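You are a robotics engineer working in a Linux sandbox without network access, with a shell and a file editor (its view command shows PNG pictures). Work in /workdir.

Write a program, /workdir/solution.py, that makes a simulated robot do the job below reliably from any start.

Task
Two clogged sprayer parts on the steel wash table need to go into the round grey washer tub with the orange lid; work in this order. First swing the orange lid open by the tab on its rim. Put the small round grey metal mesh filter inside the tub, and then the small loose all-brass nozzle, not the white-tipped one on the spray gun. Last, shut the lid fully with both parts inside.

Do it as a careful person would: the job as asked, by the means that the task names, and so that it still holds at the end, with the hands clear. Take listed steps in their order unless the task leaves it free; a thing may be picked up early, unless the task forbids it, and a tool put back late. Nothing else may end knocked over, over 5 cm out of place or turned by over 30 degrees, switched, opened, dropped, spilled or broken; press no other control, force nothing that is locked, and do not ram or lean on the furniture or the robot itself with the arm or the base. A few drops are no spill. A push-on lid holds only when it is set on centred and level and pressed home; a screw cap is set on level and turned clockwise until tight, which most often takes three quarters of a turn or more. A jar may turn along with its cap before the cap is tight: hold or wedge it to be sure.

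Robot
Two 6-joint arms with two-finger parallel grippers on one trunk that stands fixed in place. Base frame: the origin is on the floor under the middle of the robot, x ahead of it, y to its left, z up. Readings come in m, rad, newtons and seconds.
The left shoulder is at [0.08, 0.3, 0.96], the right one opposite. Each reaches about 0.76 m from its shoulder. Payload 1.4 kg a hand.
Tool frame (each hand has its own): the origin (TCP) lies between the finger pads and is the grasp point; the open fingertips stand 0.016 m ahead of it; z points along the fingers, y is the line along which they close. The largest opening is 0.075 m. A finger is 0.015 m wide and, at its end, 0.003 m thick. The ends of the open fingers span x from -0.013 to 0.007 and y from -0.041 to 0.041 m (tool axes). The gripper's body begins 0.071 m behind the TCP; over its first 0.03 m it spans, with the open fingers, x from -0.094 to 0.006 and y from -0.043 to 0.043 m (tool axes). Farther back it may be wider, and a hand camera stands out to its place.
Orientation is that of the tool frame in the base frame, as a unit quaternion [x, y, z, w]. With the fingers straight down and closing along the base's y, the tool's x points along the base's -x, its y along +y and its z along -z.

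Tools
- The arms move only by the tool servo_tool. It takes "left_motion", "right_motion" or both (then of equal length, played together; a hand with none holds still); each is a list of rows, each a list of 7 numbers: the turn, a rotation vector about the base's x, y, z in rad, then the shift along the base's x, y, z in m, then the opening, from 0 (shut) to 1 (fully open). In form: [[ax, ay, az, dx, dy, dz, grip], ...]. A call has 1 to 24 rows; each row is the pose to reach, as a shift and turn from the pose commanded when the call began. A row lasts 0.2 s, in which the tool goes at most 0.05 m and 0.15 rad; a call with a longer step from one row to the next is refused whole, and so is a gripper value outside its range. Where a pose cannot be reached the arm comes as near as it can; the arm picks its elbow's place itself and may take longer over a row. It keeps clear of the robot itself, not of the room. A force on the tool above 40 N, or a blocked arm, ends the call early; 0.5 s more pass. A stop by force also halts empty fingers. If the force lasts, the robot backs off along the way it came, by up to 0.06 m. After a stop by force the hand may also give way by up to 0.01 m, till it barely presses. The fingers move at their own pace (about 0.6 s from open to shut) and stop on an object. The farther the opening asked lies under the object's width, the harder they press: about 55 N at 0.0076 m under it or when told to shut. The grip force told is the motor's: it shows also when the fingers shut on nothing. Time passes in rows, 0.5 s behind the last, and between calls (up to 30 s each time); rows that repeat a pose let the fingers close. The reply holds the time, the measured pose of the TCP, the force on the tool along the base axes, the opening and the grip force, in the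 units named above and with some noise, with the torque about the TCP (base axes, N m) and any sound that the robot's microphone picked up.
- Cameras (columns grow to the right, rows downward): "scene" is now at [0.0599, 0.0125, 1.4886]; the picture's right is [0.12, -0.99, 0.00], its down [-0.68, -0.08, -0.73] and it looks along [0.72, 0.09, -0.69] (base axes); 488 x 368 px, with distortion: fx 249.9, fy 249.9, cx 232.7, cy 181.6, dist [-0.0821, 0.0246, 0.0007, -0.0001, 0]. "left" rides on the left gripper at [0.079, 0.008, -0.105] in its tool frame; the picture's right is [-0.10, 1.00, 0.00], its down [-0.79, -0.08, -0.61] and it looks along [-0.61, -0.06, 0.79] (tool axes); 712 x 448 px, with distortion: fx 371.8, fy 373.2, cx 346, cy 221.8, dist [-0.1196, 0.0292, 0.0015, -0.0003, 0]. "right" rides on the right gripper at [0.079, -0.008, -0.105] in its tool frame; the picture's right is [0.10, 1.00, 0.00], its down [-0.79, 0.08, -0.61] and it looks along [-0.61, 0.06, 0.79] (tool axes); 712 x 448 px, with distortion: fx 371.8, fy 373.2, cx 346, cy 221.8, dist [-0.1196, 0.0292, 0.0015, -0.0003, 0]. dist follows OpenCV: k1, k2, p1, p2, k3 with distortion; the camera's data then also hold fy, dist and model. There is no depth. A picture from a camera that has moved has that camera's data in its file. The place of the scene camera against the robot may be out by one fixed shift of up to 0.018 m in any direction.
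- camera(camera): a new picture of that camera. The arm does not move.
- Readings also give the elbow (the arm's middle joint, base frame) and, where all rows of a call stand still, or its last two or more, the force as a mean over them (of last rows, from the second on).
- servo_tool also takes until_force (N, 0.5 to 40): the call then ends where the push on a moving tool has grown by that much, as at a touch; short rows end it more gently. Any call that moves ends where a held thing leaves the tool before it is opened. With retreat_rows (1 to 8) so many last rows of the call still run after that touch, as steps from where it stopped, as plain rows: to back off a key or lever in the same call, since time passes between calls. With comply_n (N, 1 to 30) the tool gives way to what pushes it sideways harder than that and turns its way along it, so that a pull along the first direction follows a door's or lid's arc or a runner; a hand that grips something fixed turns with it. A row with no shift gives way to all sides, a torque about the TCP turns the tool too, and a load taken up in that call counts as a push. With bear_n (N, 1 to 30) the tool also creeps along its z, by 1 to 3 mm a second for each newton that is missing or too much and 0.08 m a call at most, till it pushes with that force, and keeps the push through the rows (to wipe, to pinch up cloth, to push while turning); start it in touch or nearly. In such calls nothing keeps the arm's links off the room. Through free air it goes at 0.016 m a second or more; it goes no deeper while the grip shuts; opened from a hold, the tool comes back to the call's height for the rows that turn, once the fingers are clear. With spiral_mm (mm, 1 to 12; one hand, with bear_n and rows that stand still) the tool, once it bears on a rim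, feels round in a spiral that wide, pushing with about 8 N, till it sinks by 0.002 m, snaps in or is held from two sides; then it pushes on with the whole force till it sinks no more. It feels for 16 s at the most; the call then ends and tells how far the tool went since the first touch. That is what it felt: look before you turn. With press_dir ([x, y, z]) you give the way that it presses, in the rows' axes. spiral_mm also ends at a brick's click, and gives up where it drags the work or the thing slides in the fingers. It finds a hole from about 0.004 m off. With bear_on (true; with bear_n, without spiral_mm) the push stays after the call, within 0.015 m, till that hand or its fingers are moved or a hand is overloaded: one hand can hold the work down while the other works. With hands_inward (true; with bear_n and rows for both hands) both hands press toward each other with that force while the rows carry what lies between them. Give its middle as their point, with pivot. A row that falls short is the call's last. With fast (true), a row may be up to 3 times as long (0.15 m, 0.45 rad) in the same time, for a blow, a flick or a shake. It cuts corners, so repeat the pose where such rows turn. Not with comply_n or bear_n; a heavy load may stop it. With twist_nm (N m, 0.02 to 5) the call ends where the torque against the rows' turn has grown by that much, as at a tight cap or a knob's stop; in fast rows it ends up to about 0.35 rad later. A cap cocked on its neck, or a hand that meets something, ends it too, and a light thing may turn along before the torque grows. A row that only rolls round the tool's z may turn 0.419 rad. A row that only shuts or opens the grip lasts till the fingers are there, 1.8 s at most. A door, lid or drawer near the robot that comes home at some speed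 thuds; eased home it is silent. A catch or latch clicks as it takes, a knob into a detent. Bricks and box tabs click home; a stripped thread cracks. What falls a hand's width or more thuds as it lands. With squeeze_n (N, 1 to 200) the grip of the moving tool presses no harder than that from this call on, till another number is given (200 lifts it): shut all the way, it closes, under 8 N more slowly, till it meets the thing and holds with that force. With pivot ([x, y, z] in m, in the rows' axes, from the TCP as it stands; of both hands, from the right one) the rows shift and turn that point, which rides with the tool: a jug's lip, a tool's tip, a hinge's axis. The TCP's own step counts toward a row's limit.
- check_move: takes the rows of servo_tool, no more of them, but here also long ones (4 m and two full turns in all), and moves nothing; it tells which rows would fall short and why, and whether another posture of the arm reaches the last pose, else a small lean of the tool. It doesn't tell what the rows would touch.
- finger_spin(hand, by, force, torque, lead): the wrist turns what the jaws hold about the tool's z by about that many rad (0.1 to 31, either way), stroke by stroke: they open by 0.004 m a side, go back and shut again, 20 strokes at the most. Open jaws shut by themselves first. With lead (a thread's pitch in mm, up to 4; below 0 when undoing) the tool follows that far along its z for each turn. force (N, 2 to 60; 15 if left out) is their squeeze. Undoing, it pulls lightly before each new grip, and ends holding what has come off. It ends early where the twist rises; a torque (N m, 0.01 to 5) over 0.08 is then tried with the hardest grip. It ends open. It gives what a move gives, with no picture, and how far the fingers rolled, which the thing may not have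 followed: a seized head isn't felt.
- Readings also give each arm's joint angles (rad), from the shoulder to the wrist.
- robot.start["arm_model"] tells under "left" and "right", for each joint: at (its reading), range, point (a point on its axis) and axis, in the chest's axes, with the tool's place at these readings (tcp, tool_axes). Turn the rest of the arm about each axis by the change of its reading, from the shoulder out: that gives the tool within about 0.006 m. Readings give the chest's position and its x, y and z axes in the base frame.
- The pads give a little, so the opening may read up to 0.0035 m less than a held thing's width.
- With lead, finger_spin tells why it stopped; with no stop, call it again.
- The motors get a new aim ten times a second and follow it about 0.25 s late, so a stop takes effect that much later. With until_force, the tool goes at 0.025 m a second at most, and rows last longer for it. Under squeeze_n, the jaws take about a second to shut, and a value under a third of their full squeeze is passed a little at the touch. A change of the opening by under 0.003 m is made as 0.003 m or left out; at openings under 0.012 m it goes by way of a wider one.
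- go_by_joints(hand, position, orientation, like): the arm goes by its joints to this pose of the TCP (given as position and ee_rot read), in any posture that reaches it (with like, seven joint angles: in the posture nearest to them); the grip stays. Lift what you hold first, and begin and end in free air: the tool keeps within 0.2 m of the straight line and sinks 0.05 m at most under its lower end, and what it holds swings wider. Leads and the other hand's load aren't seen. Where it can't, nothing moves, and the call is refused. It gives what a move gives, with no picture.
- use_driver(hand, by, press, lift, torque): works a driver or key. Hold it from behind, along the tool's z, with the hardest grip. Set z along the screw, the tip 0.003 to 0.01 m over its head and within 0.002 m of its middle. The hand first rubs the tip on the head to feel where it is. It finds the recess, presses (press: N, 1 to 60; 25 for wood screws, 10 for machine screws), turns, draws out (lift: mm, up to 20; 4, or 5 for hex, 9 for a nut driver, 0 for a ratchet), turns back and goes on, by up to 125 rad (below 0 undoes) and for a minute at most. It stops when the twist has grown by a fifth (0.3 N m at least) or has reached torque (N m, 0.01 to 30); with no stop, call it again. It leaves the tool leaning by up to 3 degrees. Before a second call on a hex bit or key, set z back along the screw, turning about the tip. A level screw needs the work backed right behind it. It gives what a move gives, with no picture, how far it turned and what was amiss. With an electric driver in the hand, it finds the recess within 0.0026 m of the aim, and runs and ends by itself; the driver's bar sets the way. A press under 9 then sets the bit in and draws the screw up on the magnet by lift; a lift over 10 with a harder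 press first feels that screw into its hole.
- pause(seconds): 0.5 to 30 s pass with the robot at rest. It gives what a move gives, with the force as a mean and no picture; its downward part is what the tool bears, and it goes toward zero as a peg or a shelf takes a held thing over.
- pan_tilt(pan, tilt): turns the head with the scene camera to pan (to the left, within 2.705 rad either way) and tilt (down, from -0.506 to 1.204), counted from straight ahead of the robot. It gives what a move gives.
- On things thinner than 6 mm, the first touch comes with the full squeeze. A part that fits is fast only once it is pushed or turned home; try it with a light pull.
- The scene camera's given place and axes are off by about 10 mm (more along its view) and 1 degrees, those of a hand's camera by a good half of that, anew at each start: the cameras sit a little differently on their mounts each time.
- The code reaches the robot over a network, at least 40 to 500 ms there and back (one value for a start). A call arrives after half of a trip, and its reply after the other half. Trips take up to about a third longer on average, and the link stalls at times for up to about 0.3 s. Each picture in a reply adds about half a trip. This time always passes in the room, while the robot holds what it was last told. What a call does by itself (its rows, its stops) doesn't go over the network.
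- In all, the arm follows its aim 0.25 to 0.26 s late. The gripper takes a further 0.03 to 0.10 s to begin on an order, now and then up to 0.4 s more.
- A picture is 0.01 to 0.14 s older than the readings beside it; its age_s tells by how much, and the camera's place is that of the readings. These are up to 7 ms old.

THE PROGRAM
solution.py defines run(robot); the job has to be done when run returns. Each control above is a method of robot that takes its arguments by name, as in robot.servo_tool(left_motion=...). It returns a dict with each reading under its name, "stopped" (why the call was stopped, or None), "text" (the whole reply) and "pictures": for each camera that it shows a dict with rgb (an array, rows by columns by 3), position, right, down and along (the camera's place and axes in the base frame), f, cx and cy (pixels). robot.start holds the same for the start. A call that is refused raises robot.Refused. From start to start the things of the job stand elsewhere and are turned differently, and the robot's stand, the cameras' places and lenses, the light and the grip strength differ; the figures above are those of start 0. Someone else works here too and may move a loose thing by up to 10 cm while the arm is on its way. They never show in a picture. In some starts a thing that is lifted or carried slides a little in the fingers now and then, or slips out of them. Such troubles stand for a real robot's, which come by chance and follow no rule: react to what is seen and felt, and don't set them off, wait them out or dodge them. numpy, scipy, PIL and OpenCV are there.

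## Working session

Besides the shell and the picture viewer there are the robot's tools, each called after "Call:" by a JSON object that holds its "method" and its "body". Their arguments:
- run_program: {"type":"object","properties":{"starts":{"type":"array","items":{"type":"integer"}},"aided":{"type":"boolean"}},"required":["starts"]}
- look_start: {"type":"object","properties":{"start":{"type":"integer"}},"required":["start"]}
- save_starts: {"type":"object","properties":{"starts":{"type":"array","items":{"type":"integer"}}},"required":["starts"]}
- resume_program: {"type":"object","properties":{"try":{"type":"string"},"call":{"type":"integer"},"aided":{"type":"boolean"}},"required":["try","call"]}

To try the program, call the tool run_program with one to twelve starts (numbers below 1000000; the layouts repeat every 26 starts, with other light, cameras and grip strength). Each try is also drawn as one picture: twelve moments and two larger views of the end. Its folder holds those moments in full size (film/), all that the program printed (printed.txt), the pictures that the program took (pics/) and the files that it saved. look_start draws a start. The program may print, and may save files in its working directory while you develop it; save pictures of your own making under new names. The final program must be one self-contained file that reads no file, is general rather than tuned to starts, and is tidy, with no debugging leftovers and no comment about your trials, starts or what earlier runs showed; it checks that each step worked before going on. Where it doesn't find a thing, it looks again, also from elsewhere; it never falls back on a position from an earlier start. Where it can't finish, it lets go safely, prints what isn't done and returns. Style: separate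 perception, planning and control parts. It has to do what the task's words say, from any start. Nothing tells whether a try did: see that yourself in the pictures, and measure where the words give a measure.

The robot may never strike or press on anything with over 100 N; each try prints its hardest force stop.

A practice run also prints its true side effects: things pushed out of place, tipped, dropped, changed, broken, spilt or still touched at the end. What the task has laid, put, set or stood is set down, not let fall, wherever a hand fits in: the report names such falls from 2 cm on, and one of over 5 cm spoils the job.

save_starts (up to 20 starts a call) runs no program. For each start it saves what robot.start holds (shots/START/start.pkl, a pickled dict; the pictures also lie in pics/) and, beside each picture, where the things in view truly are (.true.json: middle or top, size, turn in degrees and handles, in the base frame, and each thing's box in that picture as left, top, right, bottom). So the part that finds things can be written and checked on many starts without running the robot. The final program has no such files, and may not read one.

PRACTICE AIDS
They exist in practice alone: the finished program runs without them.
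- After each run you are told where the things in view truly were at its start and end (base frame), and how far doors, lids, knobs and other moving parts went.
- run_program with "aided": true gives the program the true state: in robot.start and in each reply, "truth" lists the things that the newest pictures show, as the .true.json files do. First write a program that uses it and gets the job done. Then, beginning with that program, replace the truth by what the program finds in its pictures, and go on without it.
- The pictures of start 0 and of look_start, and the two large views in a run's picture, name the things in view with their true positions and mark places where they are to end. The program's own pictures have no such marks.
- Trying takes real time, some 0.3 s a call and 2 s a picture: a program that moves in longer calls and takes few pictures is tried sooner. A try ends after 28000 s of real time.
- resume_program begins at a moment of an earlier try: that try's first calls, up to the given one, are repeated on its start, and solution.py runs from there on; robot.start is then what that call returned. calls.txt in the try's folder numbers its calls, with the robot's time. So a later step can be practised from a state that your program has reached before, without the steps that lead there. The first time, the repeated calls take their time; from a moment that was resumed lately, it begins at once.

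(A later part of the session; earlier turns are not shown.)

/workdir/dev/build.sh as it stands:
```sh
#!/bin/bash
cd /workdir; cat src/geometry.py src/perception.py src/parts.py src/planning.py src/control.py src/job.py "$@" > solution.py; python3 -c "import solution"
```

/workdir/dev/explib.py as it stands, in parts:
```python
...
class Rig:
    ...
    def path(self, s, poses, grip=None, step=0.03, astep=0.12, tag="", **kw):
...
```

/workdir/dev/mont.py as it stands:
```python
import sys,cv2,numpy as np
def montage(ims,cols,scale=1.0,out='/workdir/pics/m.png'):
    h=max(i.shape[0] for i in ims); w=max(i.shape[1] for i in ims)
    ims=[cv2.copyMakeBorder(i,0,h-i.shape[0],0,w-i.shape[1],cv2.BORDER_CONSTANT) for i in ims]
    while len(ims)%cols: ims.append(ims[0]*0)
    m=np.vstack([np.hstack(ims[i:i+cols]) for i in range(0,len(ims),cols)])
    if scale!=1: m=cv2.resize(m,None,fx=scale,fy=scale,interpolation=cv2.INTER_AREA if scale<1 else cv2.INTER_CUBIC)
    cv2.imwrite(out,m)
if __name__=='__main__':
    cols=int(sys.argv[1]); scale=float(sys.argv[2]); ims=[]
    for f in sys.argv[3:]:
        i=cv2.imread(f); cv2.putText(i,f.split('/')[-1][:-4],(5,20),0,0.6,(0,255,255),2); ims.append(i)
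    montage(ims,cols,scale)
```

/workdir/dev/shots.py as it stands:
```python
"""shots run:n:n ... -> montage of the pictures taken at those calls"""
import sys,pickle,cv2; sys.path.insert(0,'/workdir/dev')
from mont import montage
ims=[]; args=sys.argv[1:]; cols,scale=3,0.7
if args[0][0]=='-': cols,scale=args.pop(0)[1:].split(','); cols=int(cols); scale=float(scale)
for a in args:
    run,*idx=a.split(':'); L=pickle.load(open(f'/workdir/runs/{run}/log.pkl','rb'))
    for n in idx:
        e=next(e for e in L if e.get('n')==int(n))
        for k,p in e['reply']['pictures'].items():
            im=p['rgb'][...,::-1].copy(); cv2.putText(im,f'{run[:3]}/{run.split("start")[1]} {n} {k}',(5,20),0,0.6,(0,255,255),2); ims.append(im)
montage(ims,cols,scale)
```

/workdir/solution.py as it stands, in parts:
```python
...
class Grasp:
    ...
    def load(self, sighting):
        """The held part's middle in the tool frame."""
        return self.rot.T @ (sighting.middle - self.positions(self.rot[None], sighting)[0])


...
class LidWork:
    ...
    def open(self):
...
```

View /workdir/pics/m.png

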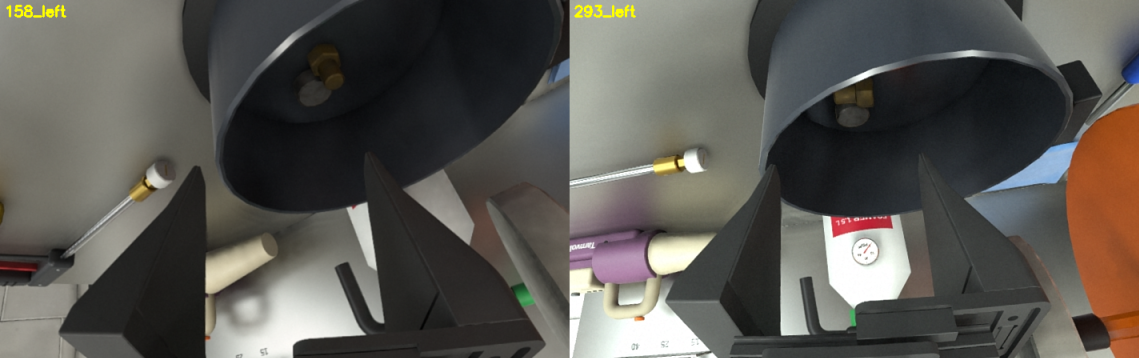

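Call:
{"method": "run_program", "body": {"starts": [71,64,60], "aided": true}}

```text
start 71: the program ran to its end; ended at 537 s after 274 calls; force stops 0; side effects: none; picture: runs/027_start71/film.png
truly, at the start (base frame, m): pad washer lid middle [0.586, 0.038, 0.917], turned to -0.0 degrees (shut 0.0, open 95.0); pad washer middle [0.579, 0.038, 0.855], turned 89.0 degrees; wash sponge middle [0.5, -0.38, 0.817]; air blow gun middle [0.6, 0.402, 0.812], turned 61.0 degrees; forty degree nozzle middle [0.64, -0.185, 0.816], turned 90.0 degrees; spray gun trigger middle [0.584, -0.518, 0.816], turned to -0.0 degrees (shut 0.0, open 18.0); pad washer crank middle [0.582, 0.075, 0.945], turned to -0.0 degrees (shut 0.0, open 360.0); spray gun middle [0.577, -0.395, 0.816], turned 86.0 degrees
truly, at the end (base frame, m): pad washer lid middle [0.59, 0.03, 0.917], turned to 0.0 degrees (shut 0.0, open 95.0); pad washer middle [0.582, 0.03, 0.855], turned 87.0 degrees; wash sponge middle [0.5, -0.38, 0.817]; air blow gun middle [0.6, 0.402, 0.812], turned 61.0 degrees; air blow gun trigger middle [0.562, 0.395, 0.812], turned to -0.0 degrees (shut 0.0, open 18.0); spray gun trigger middle [0.579, -0.514, 0.816], turned to -0.0 degrees (shut 0.0, open 18.0); spray gun middle [0.583, -0.391, 0.816], turned 107.0 degrees; pad washer crank middle [0.59, 0.066, 0.945], turned to -6.3 degrees (shut 0.0, open 360.0); forty degree nozzle middle [0.665, -0.187, 0.816], turned 85.0 degrees
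truly, parts that move: pad washer lid turns from 0 (shut) to 95 (open) degrees: -0 at the start, -0 to 91.2 on the way, 0 at the end; spray gun trigger turns from 0 (shut) to 18 (open) degrees: -0 at the start, -0 to -0 on the way, -0 at the end; pad washer crank turns from 0 (shut) to 360 (open) degrees: -0 at the start, -6.6 to -0 on the way, -6.3 at the end; air blow gun trigger turns from 0 (shut) to 18 (open) degrees: -0 at the start, -0 to -0 on the way, -0 at the end; foamer vent button slides from 0 (shut) to 3 (open) mm: -0 at the start, -0 to -0 on the way, -0 at the end; foamer pump slides from 0 (shut) to 55 (open) mm: -0 at the start, -0 to -0 on the way, -0 at the end; foamer thumb trigger slides from 0 (shut) to 3 (open) mm: -0 at the start, -0 to -0 on the way, -0 at the end; blower trigger slides from 0 (shut) to 3 (open) mm: -0 at the start, -0 to -0 on the way, -0 at the end
Done: both parts are in the tub and the lid is shut.

start 64: the program ran to its end; ended at 437 s after 247 calls; force stops 0; side effects: none; picture: runs/027_start64/film.png
truly, at the start (base frame, m): pad washer lid middle [0.549, -0.021, 0.917], turned to -0.0 degrees (shut 0.0, open 95.0); foam cannon mesh filter middle [0.446, -0.228, 0.808], turned 79.0 degrees; pad washer middle [0.542, -0.021, 0.855], turned 90.0 degrees; wash sponge middle [0.5, -0.38, 0.817]; air blow gun middle [0.6, 0.402, 0.812], turned 61.0 degrees; air blow gun trigger middle [0.562, 0.395, 0.812], turned to -0.0 degrees (shut 0.0, open 18.0); forty degree nozzle middle [0.64, -0.185, 0.816], turned 90.0 degrees; spray gun trigger middle [0.584, -0.518, 0.816], turned to -0.0 degrees (shut 0.0, open 18.0); spray gun middle [0.577, -0.395, 0.816], turned 86.0 degrees; pad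 washer crank middle [0.544, 0.016, 0.945], turned to -0.0 degrees (shut 0.0, open 360.0)
truly, at the end (base frame, m): pad washer lid middle [0.545, -0.027, 0.917], turned to 0.0 degrees (shut 0.0, open 95.0); foam cannon mesh filter middle [0.569, -0.035, 0.82], turned 4.0 degrees; pad washer middle [0.537, -0.026, 0.855], turned 88.0 degrees; clogged brass nozzle middle [0.515, -0.027, 0.829], turned 56.0 degrees; wash sponge middle [0.5, -0.38, 0.817]; air blow gun middle [0.6, 0.402, 0.812], turned 61.0 degrees; air blow gun trigger middle [0.562, 0.395, 0.812], turned to -0.0 degrees (shut 0.0, open 18.0); spray gun trigger middle [0.584, -0.518, 0.816], turned to -0.0 degrees (shut 0.0, open 18.0); spray gun middle [0.577, -0.395, 0.816], turned 86.0 degrees; forty degree nozzle middle [0.64, -0.185, 0.816], turned 90.0 degrees; pad washer crank middle [0.542, 0.01, 0.945], turned to -0.8 degrees (shut 0.0, open 360.0)
truly, parts that move: pad washer lid turns from 0 (shut) to 95 (open) degrees: -0 at the start, -0 to 90.9 on the way, 0 at the end; air blow gun trigger turns from 0 (shut) to 18 (open) degrees: -0 at the start, -0 to -0 on the way, -0 at the end; spray gun trigger turns from 0 (shut) to 18 (open) degrees: -0 at the start, -0 to -0 on the way, -0 at the end; pad washer crank turns from 0 (shut) to 360 (open) degrees: -0 at the start, -1.7 to 0.4 on the way, -0.8 at the end; foamer pump slides from 0 (shut) to 55 (open) mm: -0 at the start, -0 to -0 on the way, -0 at the end; foamer vent button slides from 0 (shut) to 3 (open) mm: -0 at the start, -0 to -0 on the way, -0 at the end; foamer thumb trigger slides from 0 (shut) to 3 (open) mm: -0 at the start, -0 to -0 on the way, -0 at the end; sprung scrubbing wheel slides from 0 (shut) to 24 (open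) mm: -0 at the start, -0 to 16.9 on the way, 16.9 at the end
Done: both parts are in the tub and the lid is shut.

start 60: the program ran to its end; ended at 601 s after 305 calls; force stops 0; side effects: none; picture: runs/027_start60/film.png
truly, at the start (base frame, m): pad washer lid middle [0.498, 0.161, 0.917], turned to -0.0 degrees (shut 0.0, open 95.0); foam cannon mesh filter middle [0.48, -0.088, 0.808], turned 75.0 degrees; pad washer middle [0.491, 0.161, 0.855], turned 89.0 degrees; clogged brass nozzle middle [0.523, 0.336, 0.817], turned 96.0 degrees; wash sponge middle [0.45, -0.33, 0.817]; pad washer crank middle [0.494, 0.198, 0.945], turned to -0.0 degrees (shut 0.0, open 360.0); spray gun trigger middle [0.534, -0.468, 0.816], turned to -0.0 degrees (shut 0.0, open 18.0); air blow gun middle [0.55, 0.452, 0.812], turned 61.0 degrees; spray gun middle [0.527, -0.345, 0.816], turned 86.0 degrees; forty degree nozzle middle [0.59, -0.135, 0.816], turned 90.0 degrees; jug cap middle [0.536, -0.025, 0.579], turned 102.0 degrees
truly, at the end (base frame, m): pad washer lid middle [0.489, 0.151, 0.917], turned to -0.0 degrees (shut 0.0, open 95.0); pad washer middle [0.481, 0.151, 0.855], turned 86.0 degrees; pad washer crank middle [0.486, 0.188, 0.945], turned to 0.7 degrees (shut 0.0, open 360.0); wash sponge middle [0.45, -0.33, 0.817]; air blow gun middle [0.55, 0.452, 0.812], turned 61.0 degrees; air blow gun trigger middle [0.512, 0.445, 0.812], turned to -0.0 degrees (shut 0.0, open 18.0); spray gun trigger middle [0.534, -0.468, 0.816], turned to -0.0 degrees (shut 0.0, open 18.0); spray gun middle [0.527, -0.345, 0.816], turned 86.0 degrees; forty degree nozzle middle [0.59, -0.135, 0.816], turned 90.0 degrees
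truly, parts that move: pad washer lid turns from 0 (shut) to 95 (open) degrees: -0 at the start, -0 to 92.4 on the way, -0 at the end; pad washer crank turns from 0 (shut) to 360 (open) degrees: -0 at the start, -1 to 1.2 on the way, 0.7 at the end; spray gun trigger turns from 0 (shut) to 18 (open) degrees: -0 at the start, -0 to -0 on the way, -0 at the end; air blow gun trigger turns from 0 (shut) to 18 (open) degrees: -0 at the start, -0 to -0 on the way, -0 at the end; foamer vent button slides from 0 (shut) to 3 (open) mm: -0 at the start, -0 to -0 on the way, -0 at the end; foamer pump slides from 0 (shut) to 55 (open) mm: -0 at the start, -0 to -0 on the way, -0 at the end; foamer thumb trigger slides from 0 (shut) to 3 (open) mm: -0 at the start, -0 to -0 on the way, -0 at the end; sprung scrubbing wheel slides from 0 (shut) to 24 (open) mm: -0 at the start, -0 to 5.5 on the way, 5.5 at the end
setback: the mesh filter is not where it was
setback: the lid was in the way of the brass nozzle
Done: both parts are in the tub and the lid is shut.
```

```bash
cd /workdir && dev/build.sh && cmp solution.py /tmp/solution_024.py && grep -v "   lid .* True" runs/027_start71/notes.txt | cut -c1-150; python3 - <<'E'
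import pickle
L=pickle.load(open('/workdir/runs/027_start71/log.pkl','rb')); last={}
for e in L:
    if 'reply' in e:
        t=e['reply'].get('truth'); t=t['things'] if isinstance(t,dict) else t
        for x in t or []:
            if x['name'] in('spray gun','forty degree nozzle','pad washer crank','foam cannon mesh filter'):
                v=tuple(x['centre']) if 'crank' not in x['name'] else round(x['now']/3)
                if last.get(x['name'],(None,))[0]!=v: print(e.get('n'),x['name'],v,'prev seen',last.get(x['name'],(0,0))[1])
                last[x['name']]=(v,e.get('n'))
E
```

```text
  6 see_furniture foamer [ 0.862 -0.004] edge 0.406 err [-7.6 -4.2] (0s)
 16 see_furniture foamer [0.872 0.004] edge 0.414 err [2.  4.5] (0s)
 16 plan_turn left up [-0.84  0.   -0.54] -1>-79 (0s)
 26 set_grip left 0.000 -> 0.0599 tip z 0.8951 (0s)
 57 flick right cost 0.2 height 0.075 (0s)
 63 flick right cost 0.2 height 0.095 (1s)
 67 settle miss 39.9 (0s)
 71    lid right False angle 0.8+-0.8 true [  0.567   0.047 -70.661  -0.   ] err [-0.7  5.2 -0.6]
 71 flick right cost 0.2 height 0.115 (1s)
 75 settle miss 11.9 (0s)
 79    lid right False angle 10.3+-0.9 true [  0.567   0.047 -70.661  10.101] err [-0.4  5.2  0.7]
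 79 flick right cost 0.2 height 0.135 (0s)
 79 plan_stroke right-1 cost 2.3 10>91 (3s)
 83    lid right False angle 10.3+-0.9 true [  0.567   0.047 -70.661   9.501] err [-0.4  5.2  0.7]
 88    lid right False angle 10.0+-0.7 true [  0.567   0.047 -70.661   9.501] err [-0.4  5.   0.6]
107 look m scene 0.49 [ 0.667 -0.261  0.808] next 0.48 MISS [(1, np.float64(0.48))] [0.584, -0.171, 0.808] (1s)
110 look m right 0.71 [ 0.586 -0.165  0.81 ] next 0.18 err [2.1 5.8 2.1] tilt 0 (1s)
110 plan_transfer right cost 0.0 up [-0.41 -0.   -0.91] y [-0.28  0.96 -0.  ] clutter 52 (2s)
113 look m right 0.73 [ 0.585 -0.166  0.812] next 0.15 err [1.4 5.5 4.4] tilt 0 (1s)
120 look m right 0.71 [ 0.588 -0.165  0.811] next 0.21 err [3.6 5.9 2.6] tilt 0 (1s)
126 set_grip right 0.000 -> 0.0305 tip z 0.8052 (0s)
127 set_grip right 0.000 -> 0.0302 tip z 0.8052 (0s)
129 held err [ 2.5  6.  -0.2] tilt 2
130 route right legs 2 clear 30 (0s)
132    lid right None angle 90.8+-0.5 true [  0.567   0.047 -70.661  91.207] err [0.  8.7 2.2]
137 MOVED foam cannon mesh filter [0.593, -0.005, 0.874] -> [0.6, 0.0, 0.849] tilt 23 from tub 0.057
138 MOVED foam cannon mesh filter [0.6, 0.0, 0.849] -> [0.608, 0.008, 0.827] tilt 24 from tub 0.056
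141 set_grip right 0.043 -> 0.0432 tip z 0.8299 (0s)
144 look m right 0.14 [ 0.59  -0.04   0.809] next 0.08 MISS [] [0.613, 0.009, 0.82] (2s)
145 route right legs 2 clear 38 (0s)
147 look m right 0.54L [0.613 0.018 0.821] next 0.28 err [-0.3  9.1  0.7] tilt 0 (3s)
149 look b scene 0.72 [0.513 0.207 0.817] next 0.57 err [-0.5  4.5  0. ] tilt 0 (1s)
152 look b left 0.77 [0.507 0.205 0.819] next 0.00 err [-6.1  3.1  2.1] tilt 0 (1s)
152 plan_transfer left cost 5.2 up [-0.63 -0.17 -0.75] y [ 0.94  0.31 -0.17] clutter 301 (2s)
152 plan_transfer left cost 3.9 up [-0.59 -0.   -0.81] y [ 0.93  0.38 -0.  ] clutter 301 (2s)
153 route left legs 2 clear 33 (1s)
156 look b left 0.71 [0.508 0.21  0.818] next 0.29 err [-4.8  8.3  0.9] tilt 0 (1s)
161 look b left 0.73 [0.507 0.209 0.816] next 0.48 err [-5.8  7.5 -0.8] tilt 0 (1s)
167 set_grip left 0.000 -> 0.0146 tip z 0.8201 (0s)
168 set_grip left 0.000 -> 0.0143 tip z 0.8201 (0s)
170 held err [-4.7  9.1 -3.1] tilt 12
170 route left legs 4 clear 40 (1s)
177 MOVED clogged brass nozzle [0.543, 0.011, 0.88] -> [0.555, 0.017, 0.859] tilt 9 from tub 0.032
178 MOVED clogged brass nozzle [0.555, 0.017, 0.859] -> [0.562, 0.023, 0.836] tilt 10 from tub 0.024
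181 set_grip left 0.027 -> 0.0273 tip z 0.8405 (0s)
184 look b left -0.00 [ 0.466 -0.009  0.826] next -0.00 MISS [] [0.562, 0.02, 0.829] (3s)
188 look b left 0.71 [0.561 0.024 0.839] next 0.16 err [-0.9  3.8 10.2] tilt 0 (1s)
188 plan_stroke left0 cost 1.8 91>3 (7s)
189 set_grip left 0.000 -> 0.0000 tip z 1.0075 (0s)
189 route left legs 2 clear 39 (1s)
211    ! ['stopped in row 13 (left hand): the arm was blocked (hand on something outside); the commanded pose is now the measured one', 'stopped in ro
212    ! ['stopped in row 11 (left hand): the arm was blocked (hand on something outside); the commanded pose is now the measured one', 'stopped in ro
214 route left legs 2 clear 43 (0s)
216 plan_stroke right1 cost 0.1 5>3 (1s)
230    ! ['heard: click', 'stopped in row 11 (right hand): the arm was blocked (hand on something outside); the commanded pose is now the measured one
234 plan_turn left up [-0.84  0.   -0.54] -70>-1 (0s)
244 set_grip left 0.000 -> 0.0599 tip z 0.8944 (0s)
258 route left legs 2 clear 75 (0s)
260 plan_stroke left0 cost 1.9 5>3 (1s)
261 set_grip left 0.000 -> 0.0000 tip z 1.0885 (0s)
272 route left legs 2 clear 74 (0s)
None forty degree nozzle (0.64, -0.185, 0.816) prev seen 0
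None pad washer crank 0 prev seen 0
None spray gun (0.577, -0.395, 0.816) prev seen 0
14 foam cannon mesh filter (0.584, -0.171, 0.808) prev seen 0
60 pad washer crank -2 prev seen 59
69 forty degree nozzle (0.656, -0.186, 0.814) prev seen 68
69 spray gun (0.581, -0.392, 0.815) prev seen 59
72 forty degree nozzle (0.666, -0.187, 0.814) prev seen 71
72 spray gun (0.584, -0.391, 0.815) prev seen 71
73 forty degree nozzle (0.665, -0.187, 0.814) prev seen 72
73 spray gun (0.583, -0.391, 0.815) prev seen 72
74 forty degree nozzle (0.665, -0.187, 0.816) prev seen 73
74 spray gun (0.583, -0.391, 0.816) prev seen 73
126 foam cannon mesh filter (0.584, -0.172, 0.808) prev seen 125
128 foam cannon mesh filter (0.568, -0.176, 0.86) prev seen 127
130 foam cannon mesh filter (0.559, -0.178, 0.891) prev seen 129
131 foam cannon mesh filter (0.574, -0.028, 0.938) prev seen 130
132 foam cannon mesh filter (0.575, -0.028, 0.939) prev seen 131
135 foam cannon mesh filter (0.578, -0.024, 0.938) prev seen 134
136 foam cannon mesh filter (0.588, -0.012, 0.907) prev seen 135
137 foam cannon mesh filter (0.593, -0.005, 0.874) prev seen 136
138 foam cannon mesh filter (0.6, 0.0, 0.849) prev seen 137
139 foam cannon mesh filter (0.608, 0.008, 0.827) prev seen 138
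141 foam cannon mesh filter (0.613, 0.009, 0.82) prev seen 140
```

```bash
cd /workdir && python3 - <<'E'
import pickle,numpy as np
np.set_printoptions(suppress=True,precision=3,linewidth=200)
L=pickle.load(open('/workdir/runs/027_start71/log.pkl','rb'))
for e in L:
    if 52<=e.get('n',0)<=79:
        r=e['reply']; t=r.get('truth'); t=t['things'] if isinstance(t,dict) else t; T={x['name']:x for x in t or []}
        w=T.get('pad washer'); l=T.get('pad washer lid')
        m=e['kw'].get('right_motion')
        print(e['n'],e['name'][:6],e['kw'].get('camera',''),m and (len(m),np.array(m[-1][3:6])),'fast' if e['kw'].get('fast') else '',np.array(r.get('right_position',[0])),np.array(r.get('right_wrist_force',[0])).round(),w and (w['centre'],w['tilt']),l and l['now'])
E
python3 dev/shots.py -4,0.5 027_start71:52:57:63:71
```

```text
52 servo_  (1, array([-0.001, -0.   , -0.003]))  [ 0.588 -0.09   0.914] [-1. -0.  2.] ([0.558, 0.05, 0.855], 0) -0.0
53 servo_  (1, array([0., 0., 0.]))  [ 0.588 -0.09   0.914] [-1.  1.  2.] ([0.558, 0.05, 0.855], 0) -0.0
54 servo_  (1, array([-0.002,  0.007,  0.075])) fast [ 0.583 -0.084  0.944] [  4.   3. -13.] ([0.558, 0.049, 0.855], 0) 0.1
55 servo_  (6, array([ 0.002, -0.007, -0.075]))  [ 0.587 -0.09   0.91 ] [-4.  0.  3.] ([0.558, 0.049, 0.855], 0) -0.0
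56 camera scene None  [0] [0] ([0.558, 0.049, 0.855], 0) -0.0
57 camera right None  [0] [0] ([0.558, 0.049, 0.855], 0) -0.0
58 servo_  (1, array([ 0.   , -0.001, -0.   ]))  [ 0.587 -0.09   0.91 ] [-5.  0.  2.] ([0.558, 0.049, 0.855], 0) -0.0
59 servo_  (1, array([-0.   , -0.001,  0.002]))  [ 0.587 -0.09   0.911] [1. 1. 1.] ([0.558, 0.049, 0.855], 0) -0.0
60 servo_  (1, array([-0.002,  0.009,  0.095])) fast [ 0.582 -0.085  0.963] [ 4.  1. -5.] ([0.564, 0.049, 0.855], 0) -0.0
61 servo_  (7, array([ 0.002, -0.009, -0.095]))  [ 0.584 -0.088  0.954] [-5.  0.  9.] ([0.565, 0.049, 0.855], 0) -0.0
62 camera scene None  [0] [0] ([0.565, 0.049, 0.855], 0) -0.0
63 camera right None  [0] [0] ([0.565, 0.049, 0.855], 0) -0.0
64 servo_  (1, array([ 0.011, -0.   ,  0.001]))  [ 0.59  -0.088  0.955] [-5. -0.  8.] ([0.567, 0.049, 0.855], 0) -0.0
65 servo_  (3, array([ 0.002, -0.003, -0.037]))  [ 0.591 -0.088  0.954] [-10.  -2.  17.] ([0.567, 0.049, 0.855], 0) -0.0
66 servo_  (3, array([-0.004, -0.004, -0.029]))  [ 0.591 -0.088  0.952] [-7. -1. 20.] ([0.567, 0.049, 0.855], 0) -0.0
67 servo_  (1, array([ 0.003, -0.004, -0.   ]))  [ 0.591 -0.088  0.952] [-8. -0. 20.] ([0.567, 0.049, 0.855], 0) -0.0
68 servo_  (1, array([-0.003,  0.011,  0.115])) fast [ 0.591 -0.089  0.946] [-4.  0. -1.] ([0.567, 0.049, 0.855], 0) -0.0
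69 servo_  (8, array([ 0.003, -0.011, -0.115]))  [ 0.605 -0.1    0.88 ] [-5.  0.  8.] ([0.567, 0.049, 0.855], 0) -0.0
70 camera scene None  [0] [0] ([0.567, 0.049, 0.855], 0) -0.0
71 camera right None  [0] [0] ([0.567, 0.049, 0.855], 0) -0.0
72 servo_  (1, array([0.006, 0.002, 0.001]))  [ 0.613 -0.101  0.879] [-6.  0.  7.] ([0.567, 0.049, 0.855], 0) -0.0
73 servo_  (2, array([-0.007,  0.009,  0.028]))  [ 0.607 -0.099  0.885] [-9. -2.  5.] ([0.567, 0.049, 0.855], 0) -0.0
74 servo_  (2, array([-0.002,  0.007,  0.022]))  [ 0.596 -0.086  0.889] [ 3.  0. -3.] ([0.567, 0.049, 0.855], 0) -0.0
75 servo_  (2, array([ 0.005, -0.003,  0.02 ]))  [ 0.601 -0.088  0.902] [ 4.  2. -4.] ([0.567, 0.049, 0.855], 0) -0.0
76 servo_  (1, array([-0.004,  0.013,  0.135])) fast [ 0.595 -0.081  1.042] [-3. -1. -2.] ([0.567, 0.049, 0.855], 0) 23.0
77 servo_  (10, array([ 0.004, -0.013, -0.135]))  [ 0.604 -0.088  0.922] [-4. -0.  3.] ([0.567, 0.049, 0.855], 0) 10.2
78 camera scene None  [0] [0] ([0.567, 0.049, 0.855], 0) 10.1
79 camera right None  [0] [0] ([0.567, 0.049, 0.855], 0) 10.1
```

```bash
cd /workdir && for r in runs/019* runs/02[037]*; do echo -n "$(basename $r) $(grep -c ' flick ' $r/notes.txt) $(grep -A3 ' flick ' $r/notes.txt | grep -o 'settle miss [0-9.]*' | tr '\n' ' ') ang $(grep -B1 ' flick ' $r/notes.txt | grep -o 'angle [-0-9.]*' | cut -c7- | tr '\n' ' ') | "; done
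```

```text
019_start19 2  ang -0.7 10.8  | 019_start23 1  ang 6.5  | 019_start24 1  ang 6.9  | 019_start25 2  ang 0.2 8.9  | 019_start30 2  ang -0.3 8.0  | 019_start34 1  ang 4.1  | 020_start19 2  ang 0.3 7.9  | 020_start24 1  ang 7.5  | 020_start25 2  ang 0.1 8.7  | 020_start27 2  ang 0.0 9.0  | 020_start28 1  ang 5.8  | 020_start29 2  ang 0.1 9.8  | 020_start31 4  ang -0.1 -0.2 -0.2 9.8  | 020_start32 1  ang 10.8  | 023_start19 1  ang 4.1  | 023_start33 1  ang 6.9  | 023_start35 1  ang 6.1  | 023_start36 2  ang -0.4 9.4  | 023_start37 2  ang -0.8 10.1  | 023_start38 2  ang 0.1 10.4  | 023_start39 1  ang 6.7  | 023_start40 3  ang -0.2 -0.3 9.5  | 023_start41 1  ang 8.3  | 023_start42 1  ang 7.8  | 027_start60 2  ang 0.0 8.9  | 027_start64 2  ang -0.2 8.1  | 027_start71 4 settle miss 39.9 settle miss 11.9  ang 0.9 0.4 0.8 10.3  | 
```

View /workdir/pics/m.png

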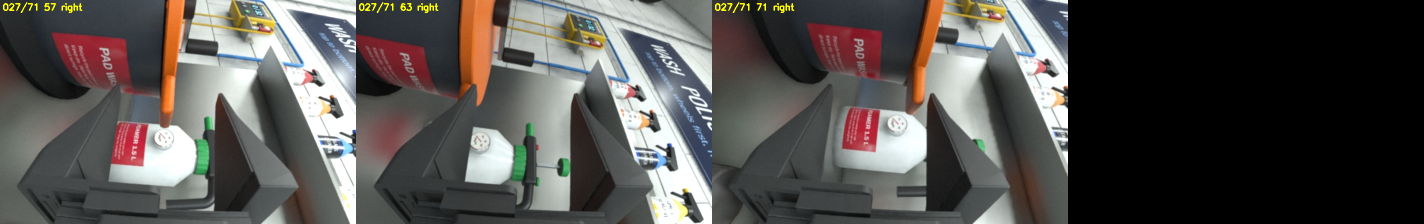

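```bash
cd /workdir && python3 - <<'E'
import glob,cv2,sys; sys.path.insert(0,'dev')
from mont import montage
ims=[]
for f in sorted(glob.glob('runs/026_start64/pics/*scene.png')):
    i=cv2.imread(f)[70:230,170:340]; i=cv2.resize(i,None,fx=1.2,fy=1.2); cv2.putText(i,f.split('/')[-1][:3],(3,14),0,0.5,(0,255,255),2); ims.append(i)
montage(ims,7,1)
E
```

```text
(no output)
```

View /workdir/pics/m.png

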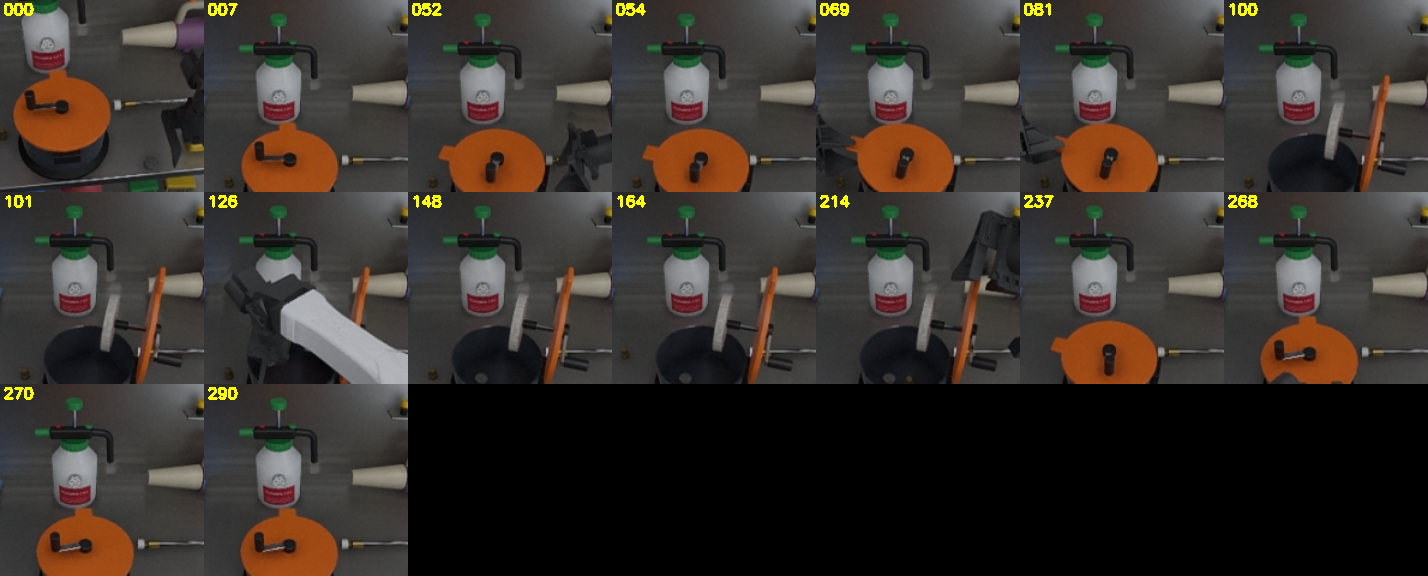

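```bash
cd /workdir && wc -l src/* solution.py && cmp solution.py /tmp/solution_024.py && cat src/control.py
```

```text
    99 src/control.py
   324 src/geometry.py
   600 src/job.py
   191 src/parts.py
   343 src/perception.py
   510 src/planning.py
  2067 solution.py
  4134 total


# ---------------------------------------------------------------------------
# Control: leading the arms through planned postures
# ---------------------------------------------------------------------------

class Rig:
    """Sends paths to the servo and keeps track of where each hand was told to be.

    Postures are true ones: the belief turns them into motor readings, and a trim makes up for sag."""

    WEIGHTS = np.array([1.0, 1.0, 1.0, 0.06, 0.06, 0.06])
    GENTLE, FIRM = 30, 200      # limits of the squeeze; the second lifts it

    def __init__(self, robot, arms, belief):
        self.robot, self.arms, self.belief = robot, arms, belief
        self.reading = robot.start
        self.aims = {side: self.read_pose(side) for side in SIDES}
        self.grips = {side: 1.0 for side in SIDES}
        self.trims = {side: np.zeros(6) for side in SIDES}
        self.clicks = 0

    def read_pose(self, side):
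        return (np.array(self.reading[side + "_position"], float),
                Rotation.from_quat(self.reading[side + "_ee_rot"]).as_matrix())

    def joints(self, side):
        return self.belief.true_joints(side, np.array(self.reading[side + "_joint angles"], float)[Arm.JOINTS])

    def pose(self, side):
        return self.arms[side].forward(self.joints(side))

    def width(self, side):
        return float(self.reading[side + "_width"])

    def send(self, side, poses, **options):
        """Plays tool poses as rows; tells whether they ran to their end."""
        for first in range(0, len(poses), 24):
            batch = poses[first:first + 24]
            pos, rot = self.aims[side]
            rows = [[*rotvec_of(r @ rot.T).tolist(), *(p - pos).tolist(), self.grips[side]] for p, r in batch]
            self.reading = self.robot.servo_tool(**{side + "_motion": rows}, **options)
            heard = [line for line in self.reading["text"].split("\n") if line.startswith("heard")]
            self.clicks += sum("click" in line for line in heard)
            if self.reading["stopped"]:
                self.aims = {s: self.read_pose(s) for s in SIDES}
                return False
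            self.aims[side] = batch[-1]
        return True

    def rows(self, side, path, step, start=None):
        """Poses at most step metres apart, from the present aim through the postures of path."""
        arm, start = self.arms[side], start or self.aims[side]
        motors = [self.belief.read_joints(side, q) + self.trims[side] for q in path]
        pos, rot = arm.forward(densify([arm.inverse(*start)[0], *motors], 0.004))
        pos[0], rot[0] = start
        turns = np.linalg.norm(rotvec_of(rot[1:] @ rot[:-1].transpose(0, 2, 1)), axis=1)
        gone = np.r_[0, np.cumsum(np.maximum(np.linalg.norm(np.diff(pos, axis=0), axis=1), turns * 0.32))]
        marks = np.searchsorted(gone, np.linspace(0, gone[-1], int(gone[-1] / step) + 2)[1:]).clip(1, len(pos) - 1)
        marks[-1] = len(pos) - 1
        return [(pos[k], rot[k]) for k in marks]

    def follow(self, side, path, step=0.04, **options):
        return self.send(side, self.rows(side, path, step), **options)

    def error(self, side, q):
        """The shift and the turn that take the hand to a posture, the turn counted at a finger's length."""
        (pos, rot), (goal, goal_rot) = self.pose(side), self.arms[side].forward(q)
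        return np.r_[goal - pos, rotvec_of(goal_rot @ rot.T)] * self.WEIGHTS

    def miss(self, side, q):
        return float(np.linalg.norm(self.error(side, q)))

    def learn(self, side, q, gain=0.8, effort=1.0):
        """Trims the aim by what the hand falls short of a posture; effort bounds how hard that can press.

        The step is damped, as a stretched arm can't make up for an error along its length."""
        speed = self.arms[side].jacobian(self.joints(side)) * self.WEIGHTS[:, None]
        limit, trim = effort * np.array([0.04, 0.06, 0.07, 0.13, 0.12, 0.09]), self.trims[side]
        step = lsq_linear(np.vstack([speed, 0.015 * np.eye(6)]), np.r_[gain * self.error(side, q), np.zeros(6)],
                          (-limit - trim, limit - trim), method="bvls").x
        self.trims[side] = trim + step

    def settle(self, side, q, tolerance=0.002, tries=3):
        """Goes to a near posture and trims the aim until the readings agree with it."""
        self.follow(side, [q], 0.015)
        for _ in range(tries):
            if self.miss(side, q) <= tolerance:
                break
            self.learn(side, q)
            self.follow(side, [q], 0.015)
        return self.miss(side, q)

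    def set_grip(self, side, width, squeeze=GENTLE):
        self.grips[side] = float(np.clip(width / JAW, 0, 1))
        self.send(side, [self.aims[side]], squeeze_n=squeeze)

    def picture(self, camera):
        return self.robot.camera(camera=camera)["pictures"][camera]
```

```bash
cd /workdir && sed -n 1,330p src/job.py
```

```text
# ---------------------------------------------------------------------------
# The job
# ---------------------------------------------------------------------------

class Setback(Exception):
    """A step went wrong; a fresh look and another try may mend it."""


class Worker:
    """Moving about and looking: what all steps of the job share."""

    def __init__(self, robot):
        self.robot = robot
        self.arms = {side: Arm(robot.start, side) for side in SIDES}
        self.belief = Belief(self.arms)
        self.rig = Rig(robot, self.arms, self.belief)
        self.foamer = self.edge = None
        self.parked = set()
        self.loads = {}

    @property
    def room(self):
        return Room(self.belief.tub, self.foamer)

    @property
    def free_arms(self):
        return {side: arm for side, arm in self.arms.items() if side not in self.loads}

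    def reach(self, side, width=None):
        width = self.rig.width(side) if width is None else width
        return Reach(self.arms[side], self.room, self.belief.angle, width, self.loads.get(side))

    def rest_posture(self, side):
        out = 1 if side == "left" else -1
        rot = turn(UP * out * 0.27) @ turn([0, -0.9, 0]) @ np.diag([-1.0, 1.0, -1.0])
        return self.arms[side].inverse(np.array([0.42, out * 0.40, 1.10]), rot)[0]

    def move(self, side, path, step=0.04):
        if not self.rig.follow(side, path, step):
            raise Setback("the %s arm was stopped: %s" % (side, self.rig.reading["stopped"]))

    def fly(self, side, goal):
        """Takes a hand out of any tight place, and through free air to a posture."""
        self.withdraw(side)
        reach = self.reach(side)
        path = reach.route(self.rig.joints(side), goal)
        if path is None:
            raise Setback("there is no free way for the %s arm" % side)
        self.parked.discard(side)
        self.rig.trims[side] = np.zeros(6)
        self.move(side, path[1:], np.clip(np.percentile(reach.clearance(densify(path)), 20), 0.015, 0.04))

    def travel(self, side, goal):
        self.park("left" if side == "right" else "right")
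        self.fly(side, goal)

    def park(self, side):
        if side not in self.parked:
            self.fly(side, self.rest_posture(side))
            self.parked.add(side)

    def park_both(self):
        for side in SIDES:
            self.park(side)

    def withdraw(self, side):
        reach, q = self.reach(side), self.rig.joints(side)
        if reach.clearance(q)[0] < 0.012:
            self.move(side, reach.escape(q, 0.5 * UP - self.rig.pose(side)[1][:, 2])[1:], 0.015)

    def blockers(self, camera):
        """Balls for those parts of the arms that may hide something from a camera."""
        balls = []
        for side in SIDES:
            hand = np.vstack(hand_balls(side, self.rig.width(side)))
            own = side == camera
            middles, radii = self.arms[side].balls(self.rig.joints(side), hand)
            shown = np.nonzero(hand[:, 2] > -0.09)[0] if own else slice(None)
            balls.append(np.c_[middles[0], radii + (0.003 if own else 0.012)][shown])
        return np.vstack(balls)

    def snapshot(self, camera):
        return self.belief.camera(camera, self.rig.picture(camera))[0]

    def see_lid(self, camera):
        return self.belief.observe_lid(camera, self.rig.picture(camera), self.blockers(camera))

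    def confirm_lid(self, side):
        """Makes sure, by a hand's camera or else by the head's, that the tub hasn't been moved."""
        if not self.see_lid(side) and self.see_lid("scene") is False:
            raise Setback("the lid is not where it was")

    def raise_hands(self):
        """Lifts both hands, and learns from the fingers in their pictures how the cameras are mounted."""
        for side in SIDES:
            pos, rot = self.rig.pose(side)
            self.rig.follow(side, [self.arms[side].inverse(pos + 0.06 * UP, rot)[0], self.rest_posture(side)])
            self.parked.add(side)
            pos, rot = self.rig.read_pose(side)
            given = Camera(self.rig.picture(side))
            lens, axes = rot.T @ (given.place - pos), rot.T @ given.axes
            views = [Camera(picture, lens, axes) for picture in (self.robot.start["pictures"][side], given.picture)]
            self.belief.mounts[side] = (lens, axes, lens_shift(views, self.rig.width(side)))

    def get_ready(self):
        """Finds the tub and the things round it, and learns the errors of the arms and the cameras."""
        self.raise_hands()
        for pan, tilt in ((0.0, 0.78), (0.3, 0.7), (-0.3, 0.7), (0.0, 0.95)):
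            self.robot.pan_tilt(pan=pan, tilt=tilt)
            picture = self.rig.picture("scene")
            if self.belief.find_tub(picture, self.blockers("scene")) and self.see_furniture(picture):
                break
        else:
            raise Setback("the tub and the pump bottle behind it weren't found")
        for side in SIDES:
            self.survey_lid(side, 2)
        self.see_furniture(picture)

    def see_furniture(self, picture):
        camera = self.belief.camera("scene", picture)[0]
        foamer = find_foamer(camera)
        if foamer is not None:
            self.foamer, self.edge = foamer, find_table_edge(camera)
        return foamer is not None

    def regroup(self):
        """Clears the view and finds the tub anew."""
        self.park_both()
        self.belief.doubt(place=0.003, heading=0.02, angle=0.03)
        if self.see_lid("scene"):
            return
        self.belief.expect_angle(self.belief.angle, 0.5)
        if not self.belief.find_tub(self.rig.picture("scene"), self.blockers("scene")):
            if not any(self.survey_lid(side) for side in SIDES):
                raise Setback("the tub wasn't found")

    def view_of(self, side, places, odds, distance, unlike):
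        return plan_view(self.reach(side, JAW), self.belief.mounts[side], self.rig.joints(side),
                         places, odds, distance, unlike)

    def survey_lid(self, side, views=1):
        """Looks at the whole lid with a hand's camera; tells whether it was found."""
        tried, found = [], 0
        while found < views and len(tried) < views + 2:
            middle = self.belief.tub.from_lid([[HINGE + 0.01, 0, 0]], self.belief.angle)
            q = self.view_of(side, middle, np.ones(1), 0.32, tried)[1]
            if q is None:
                break
            self.travel(side, q)
            tried.append(q)
            found += bool(self.see_lid(side))
        return found > 0


class TubWork:
    """Turning the tub where its tab points away from the robot, out of good reach, and turning it back."""

    def __init__(self, worker, lid):
        self.worker, self.rig, self.belief, self.lid = worker, worker.rig, worker.belief, lid
        self.home = None            # where the tub stood, once it has been touched

    def present(self):
        tub = self.belief.tub
        if self.home is None and abs(wrap(tub.heading)) > math.radians(60):
            return
        self.home = home = self.home or tub
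        x, y = home.middle[:2]
        nearer = np.clip(x - max(0.545, self.worker.edge + 0.13), 0, 0.035)
        sideways = math.radians(79 if y < 0.015 else -79)
        self.bring(Tub(x - nearer, y, home.heading - wrap(home.heading) + sideways), 0.03, 0.25)

    def restore(self):
        if self.home:
            self.bring(self.home, 0.02, 0.15)
            self.lid.seat()

    def bring(self, goal, distance, angle):
        """Turns the tub, stroke by stroke, till it is within a distance and an angle of a goal."""
        for _ in range(5):
            tub = self.belief.tub
            if np.linalg.norm(tub.middle - goal.middle) < distance and abs(wrap(tub.heading - goal.heading)) < angle:
                return
            self.stroke(Tub(*goal.middle[:2], tub.heading + wrap(goal.heading - tub.heading)))
        raise Setback("the tub didn't follow the hand")

    def approach(self, grip):
        """Puts the open fingers round the hinge block; returns the tub as it was seen on the way."""
        worker, rig, side = self.worker, self.rig, grip.arm.side
        rig.set_grip(side, JAW)
        worker.travel(side, grip.lookout(self.belief.tub))
        worker.confirm_lid(side)
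        tub = self.belief.tub
        rig.settle(side, grip.joints(tub, grip.STAND_OFF))
        rig.settle(side, grip.joints(tub, 0.02))
        free = rig.trims[side].copy()
        if rig.settle(side, grip.joints(tub), tries=2) > 0.009:
            rig.trims[side] = free
            rig.follow(side, [grip.joints(tub, grip.STAND_OFF)], 0.015)
            raise Setback("a finger ran into the tub's hinge block")
        return tub

    def stroke(self, goal):
        worker, rig = self.worker, self.rig
        plan = plan_turn(worker.arms, worker.room, goal)
        if plan is None:
            raise Setback("the tub's hinge block is out of reach")
        grip, tubs = plan
        side = grip.arm.side
        start = self.approach(grip)
        unloaded, tub = rig.trims[side].copy(), start
        rig.set_grip(side, 0.0, squeeze=rig.FIRM)
        for place in tubs[1:] + 3 * tubs[-1:]:
            q = grip.joints(place)
            if rig.width(side) < 0.05 or rig.miss(side, q) < 0.004 or not rig.follow(side, [q], 0.012):
                break
            tub = place
            rig.learn(side, q, 0.7, effort=2.5)
        rig.trims[side] = unloaded
        rig.follow(side, [rig.joints(side)], 0.015)
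        rig.set_grip(side, JAW)
        self.belief.mean[:3] = np.r_[tub.middle[:2], tub.heading]
        self.belief.doubt(place=0.015, heading=0.12)
        pos, rot = rig.pose(side)
        worker.move(side, [grip.arm.inverse(pos - grip.STAND_OFF * rot[:, 2], rot)[0]], 0.015)
        worker.see_lid("scene")
        worker.regroup()


class LidWork:
    """Opening and shutting the lid."""

    AJAR = math.radians(2.5)
    HALF = math.radians(55)

    def __init__(self, worker):
        self.worker, self.rig, self.belief = worker, worker.rig, worker.belief

    def open(self):
        if self.belief.angle < 0.05:
            self.unlatch()
        for _ in range(4):
            if self.belief.angle > self.belief.tub.wide - 0.06:
                return
            self.swing(self.belief.tub.wide)
        raise Setback("the lid opened only %.0f degrees" % math.degrees(self.belief.angle))

    def swing(self, goal):
        poses = self.plan(goal)
        self.leave(poses[-1], self.stroke(poses))

    def shut(self):
        self.rig.clicks = 0
        for _ in range(4):
            self.push_down((10, 15, 20, 25, 30))
            if self.rig.clicks and self.belief.angle < 0.06:
                return
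        raise Setback("the lid's catch didn't click")

    def seat(self):
        """Presses the shut lid down once more, after a pinch on its hinge has lifted it against the catch."""
        self.rig.clicks = 0
        self.push_down((10,))
        if self.belief.angle > 0.03:
            self.shut()

    def push_down(self, forces):
        poses = self.plan(self.AJAR)
        unloaded = self.stroke(poses)
        if poses[-1].angle < self.AJAR + 0.01:
            self.press(poses[-1], forces)
        self.leave(poses[-1], unloaded)

    def plan(self, goal):
        start = self.belief.angle if goal > self.AJAR else max(self.belief.angle, self.AJAR + 0.05)
        poses = plan_stroke(self.worker.free_arms, self.worker.room, start, goal)
        if not poses:
            raise Setback("no finger can get at the lid")
        return poses

    def unlatch(self):
        pose = plan_flick(self.worker.free_arms, self.worker.room)
        if pose is None:
            raise Setback("no finger can get under the tab")
        self.approach(pose, RUN_UP)
        for height in (0.075, 0.095, 0.115, 0.135):
            self.flick(pose, height)
            if self.belief.angle > 0.05:
                return
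        raise Setback("the lid's catch didn't let go")

    def way_out(self, pose, off):
        """Postures from just off a touch of the lid out into free air."""
        tub, touch = self.belief.tub, pose.touch
        away = 0.3 * touch.face * tub.lid_axes(pose.angle)[:, 2] + 0.4 * UP - pose.pose(tub)[1][:, 2]
        return self.worker.reach(touch.arm.side, touch.width).escape(pose.joints(tub, off), away)

    def approach(self, pose, off):
        """Brings a finger to just off the lid, guided by the hand's camera."""
        side = pose.touch.arm.side
        self.worker.withdraw(side)
        self.rig.set_grip(side, pose.touch.width)
        self.worker.travel(side, self.way_out(pose, off)[-1])
        self.worker.confirm_lid(side)
        way = self.way_out(pose, off)
        self.rig.settle(side, way[-1], 0.003)
        self.worker.move(side, way[-2::-1], 0.012)
        self.worker.confirm_lid(side)
        self.rig.settle(side, pose.joints(self.belief.tub, off))

    def flick(self, pose, height):
        """Strikes up under the tab: the tub is too light to stay put under a slow pull against the catch."""
        side, tub = pose.touch.arm.side, self.belief.tub
        self.rig.settle(side, pose.joints(tub, RUN_UP))
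        pos, rot = self.rig.aims[side]
        self.rig.send(side, [(pos + height * UP - 0.1 * height * tub.axes[:, 0], rot)], fast=True)
        self.rig.follow(side, [pose.joints(tub, RUN_UP)], 0.015)
        self.belief.doubt(place=0.004, heading=0.03)
        self.belief.expect_angle(0.05, 0.15)
        if not any([self.worker.see_lid("scene"), self.worker.see_lid(side)]):
            raise Setback("the lid was lost from sight")

    def stroke(self, poses):
        """Pushes the lid along its arc, making up for what the soft arm gives way; returns the arm's trim unloaded."""
        side = poses[0].touch.arm.side
        self.approach(poses[0], 0.012)
        unloaded = self.rig.trims[side].copy()
        tub = self.belief.tub
        for a, b in zip(poses, poses[1:]):
```

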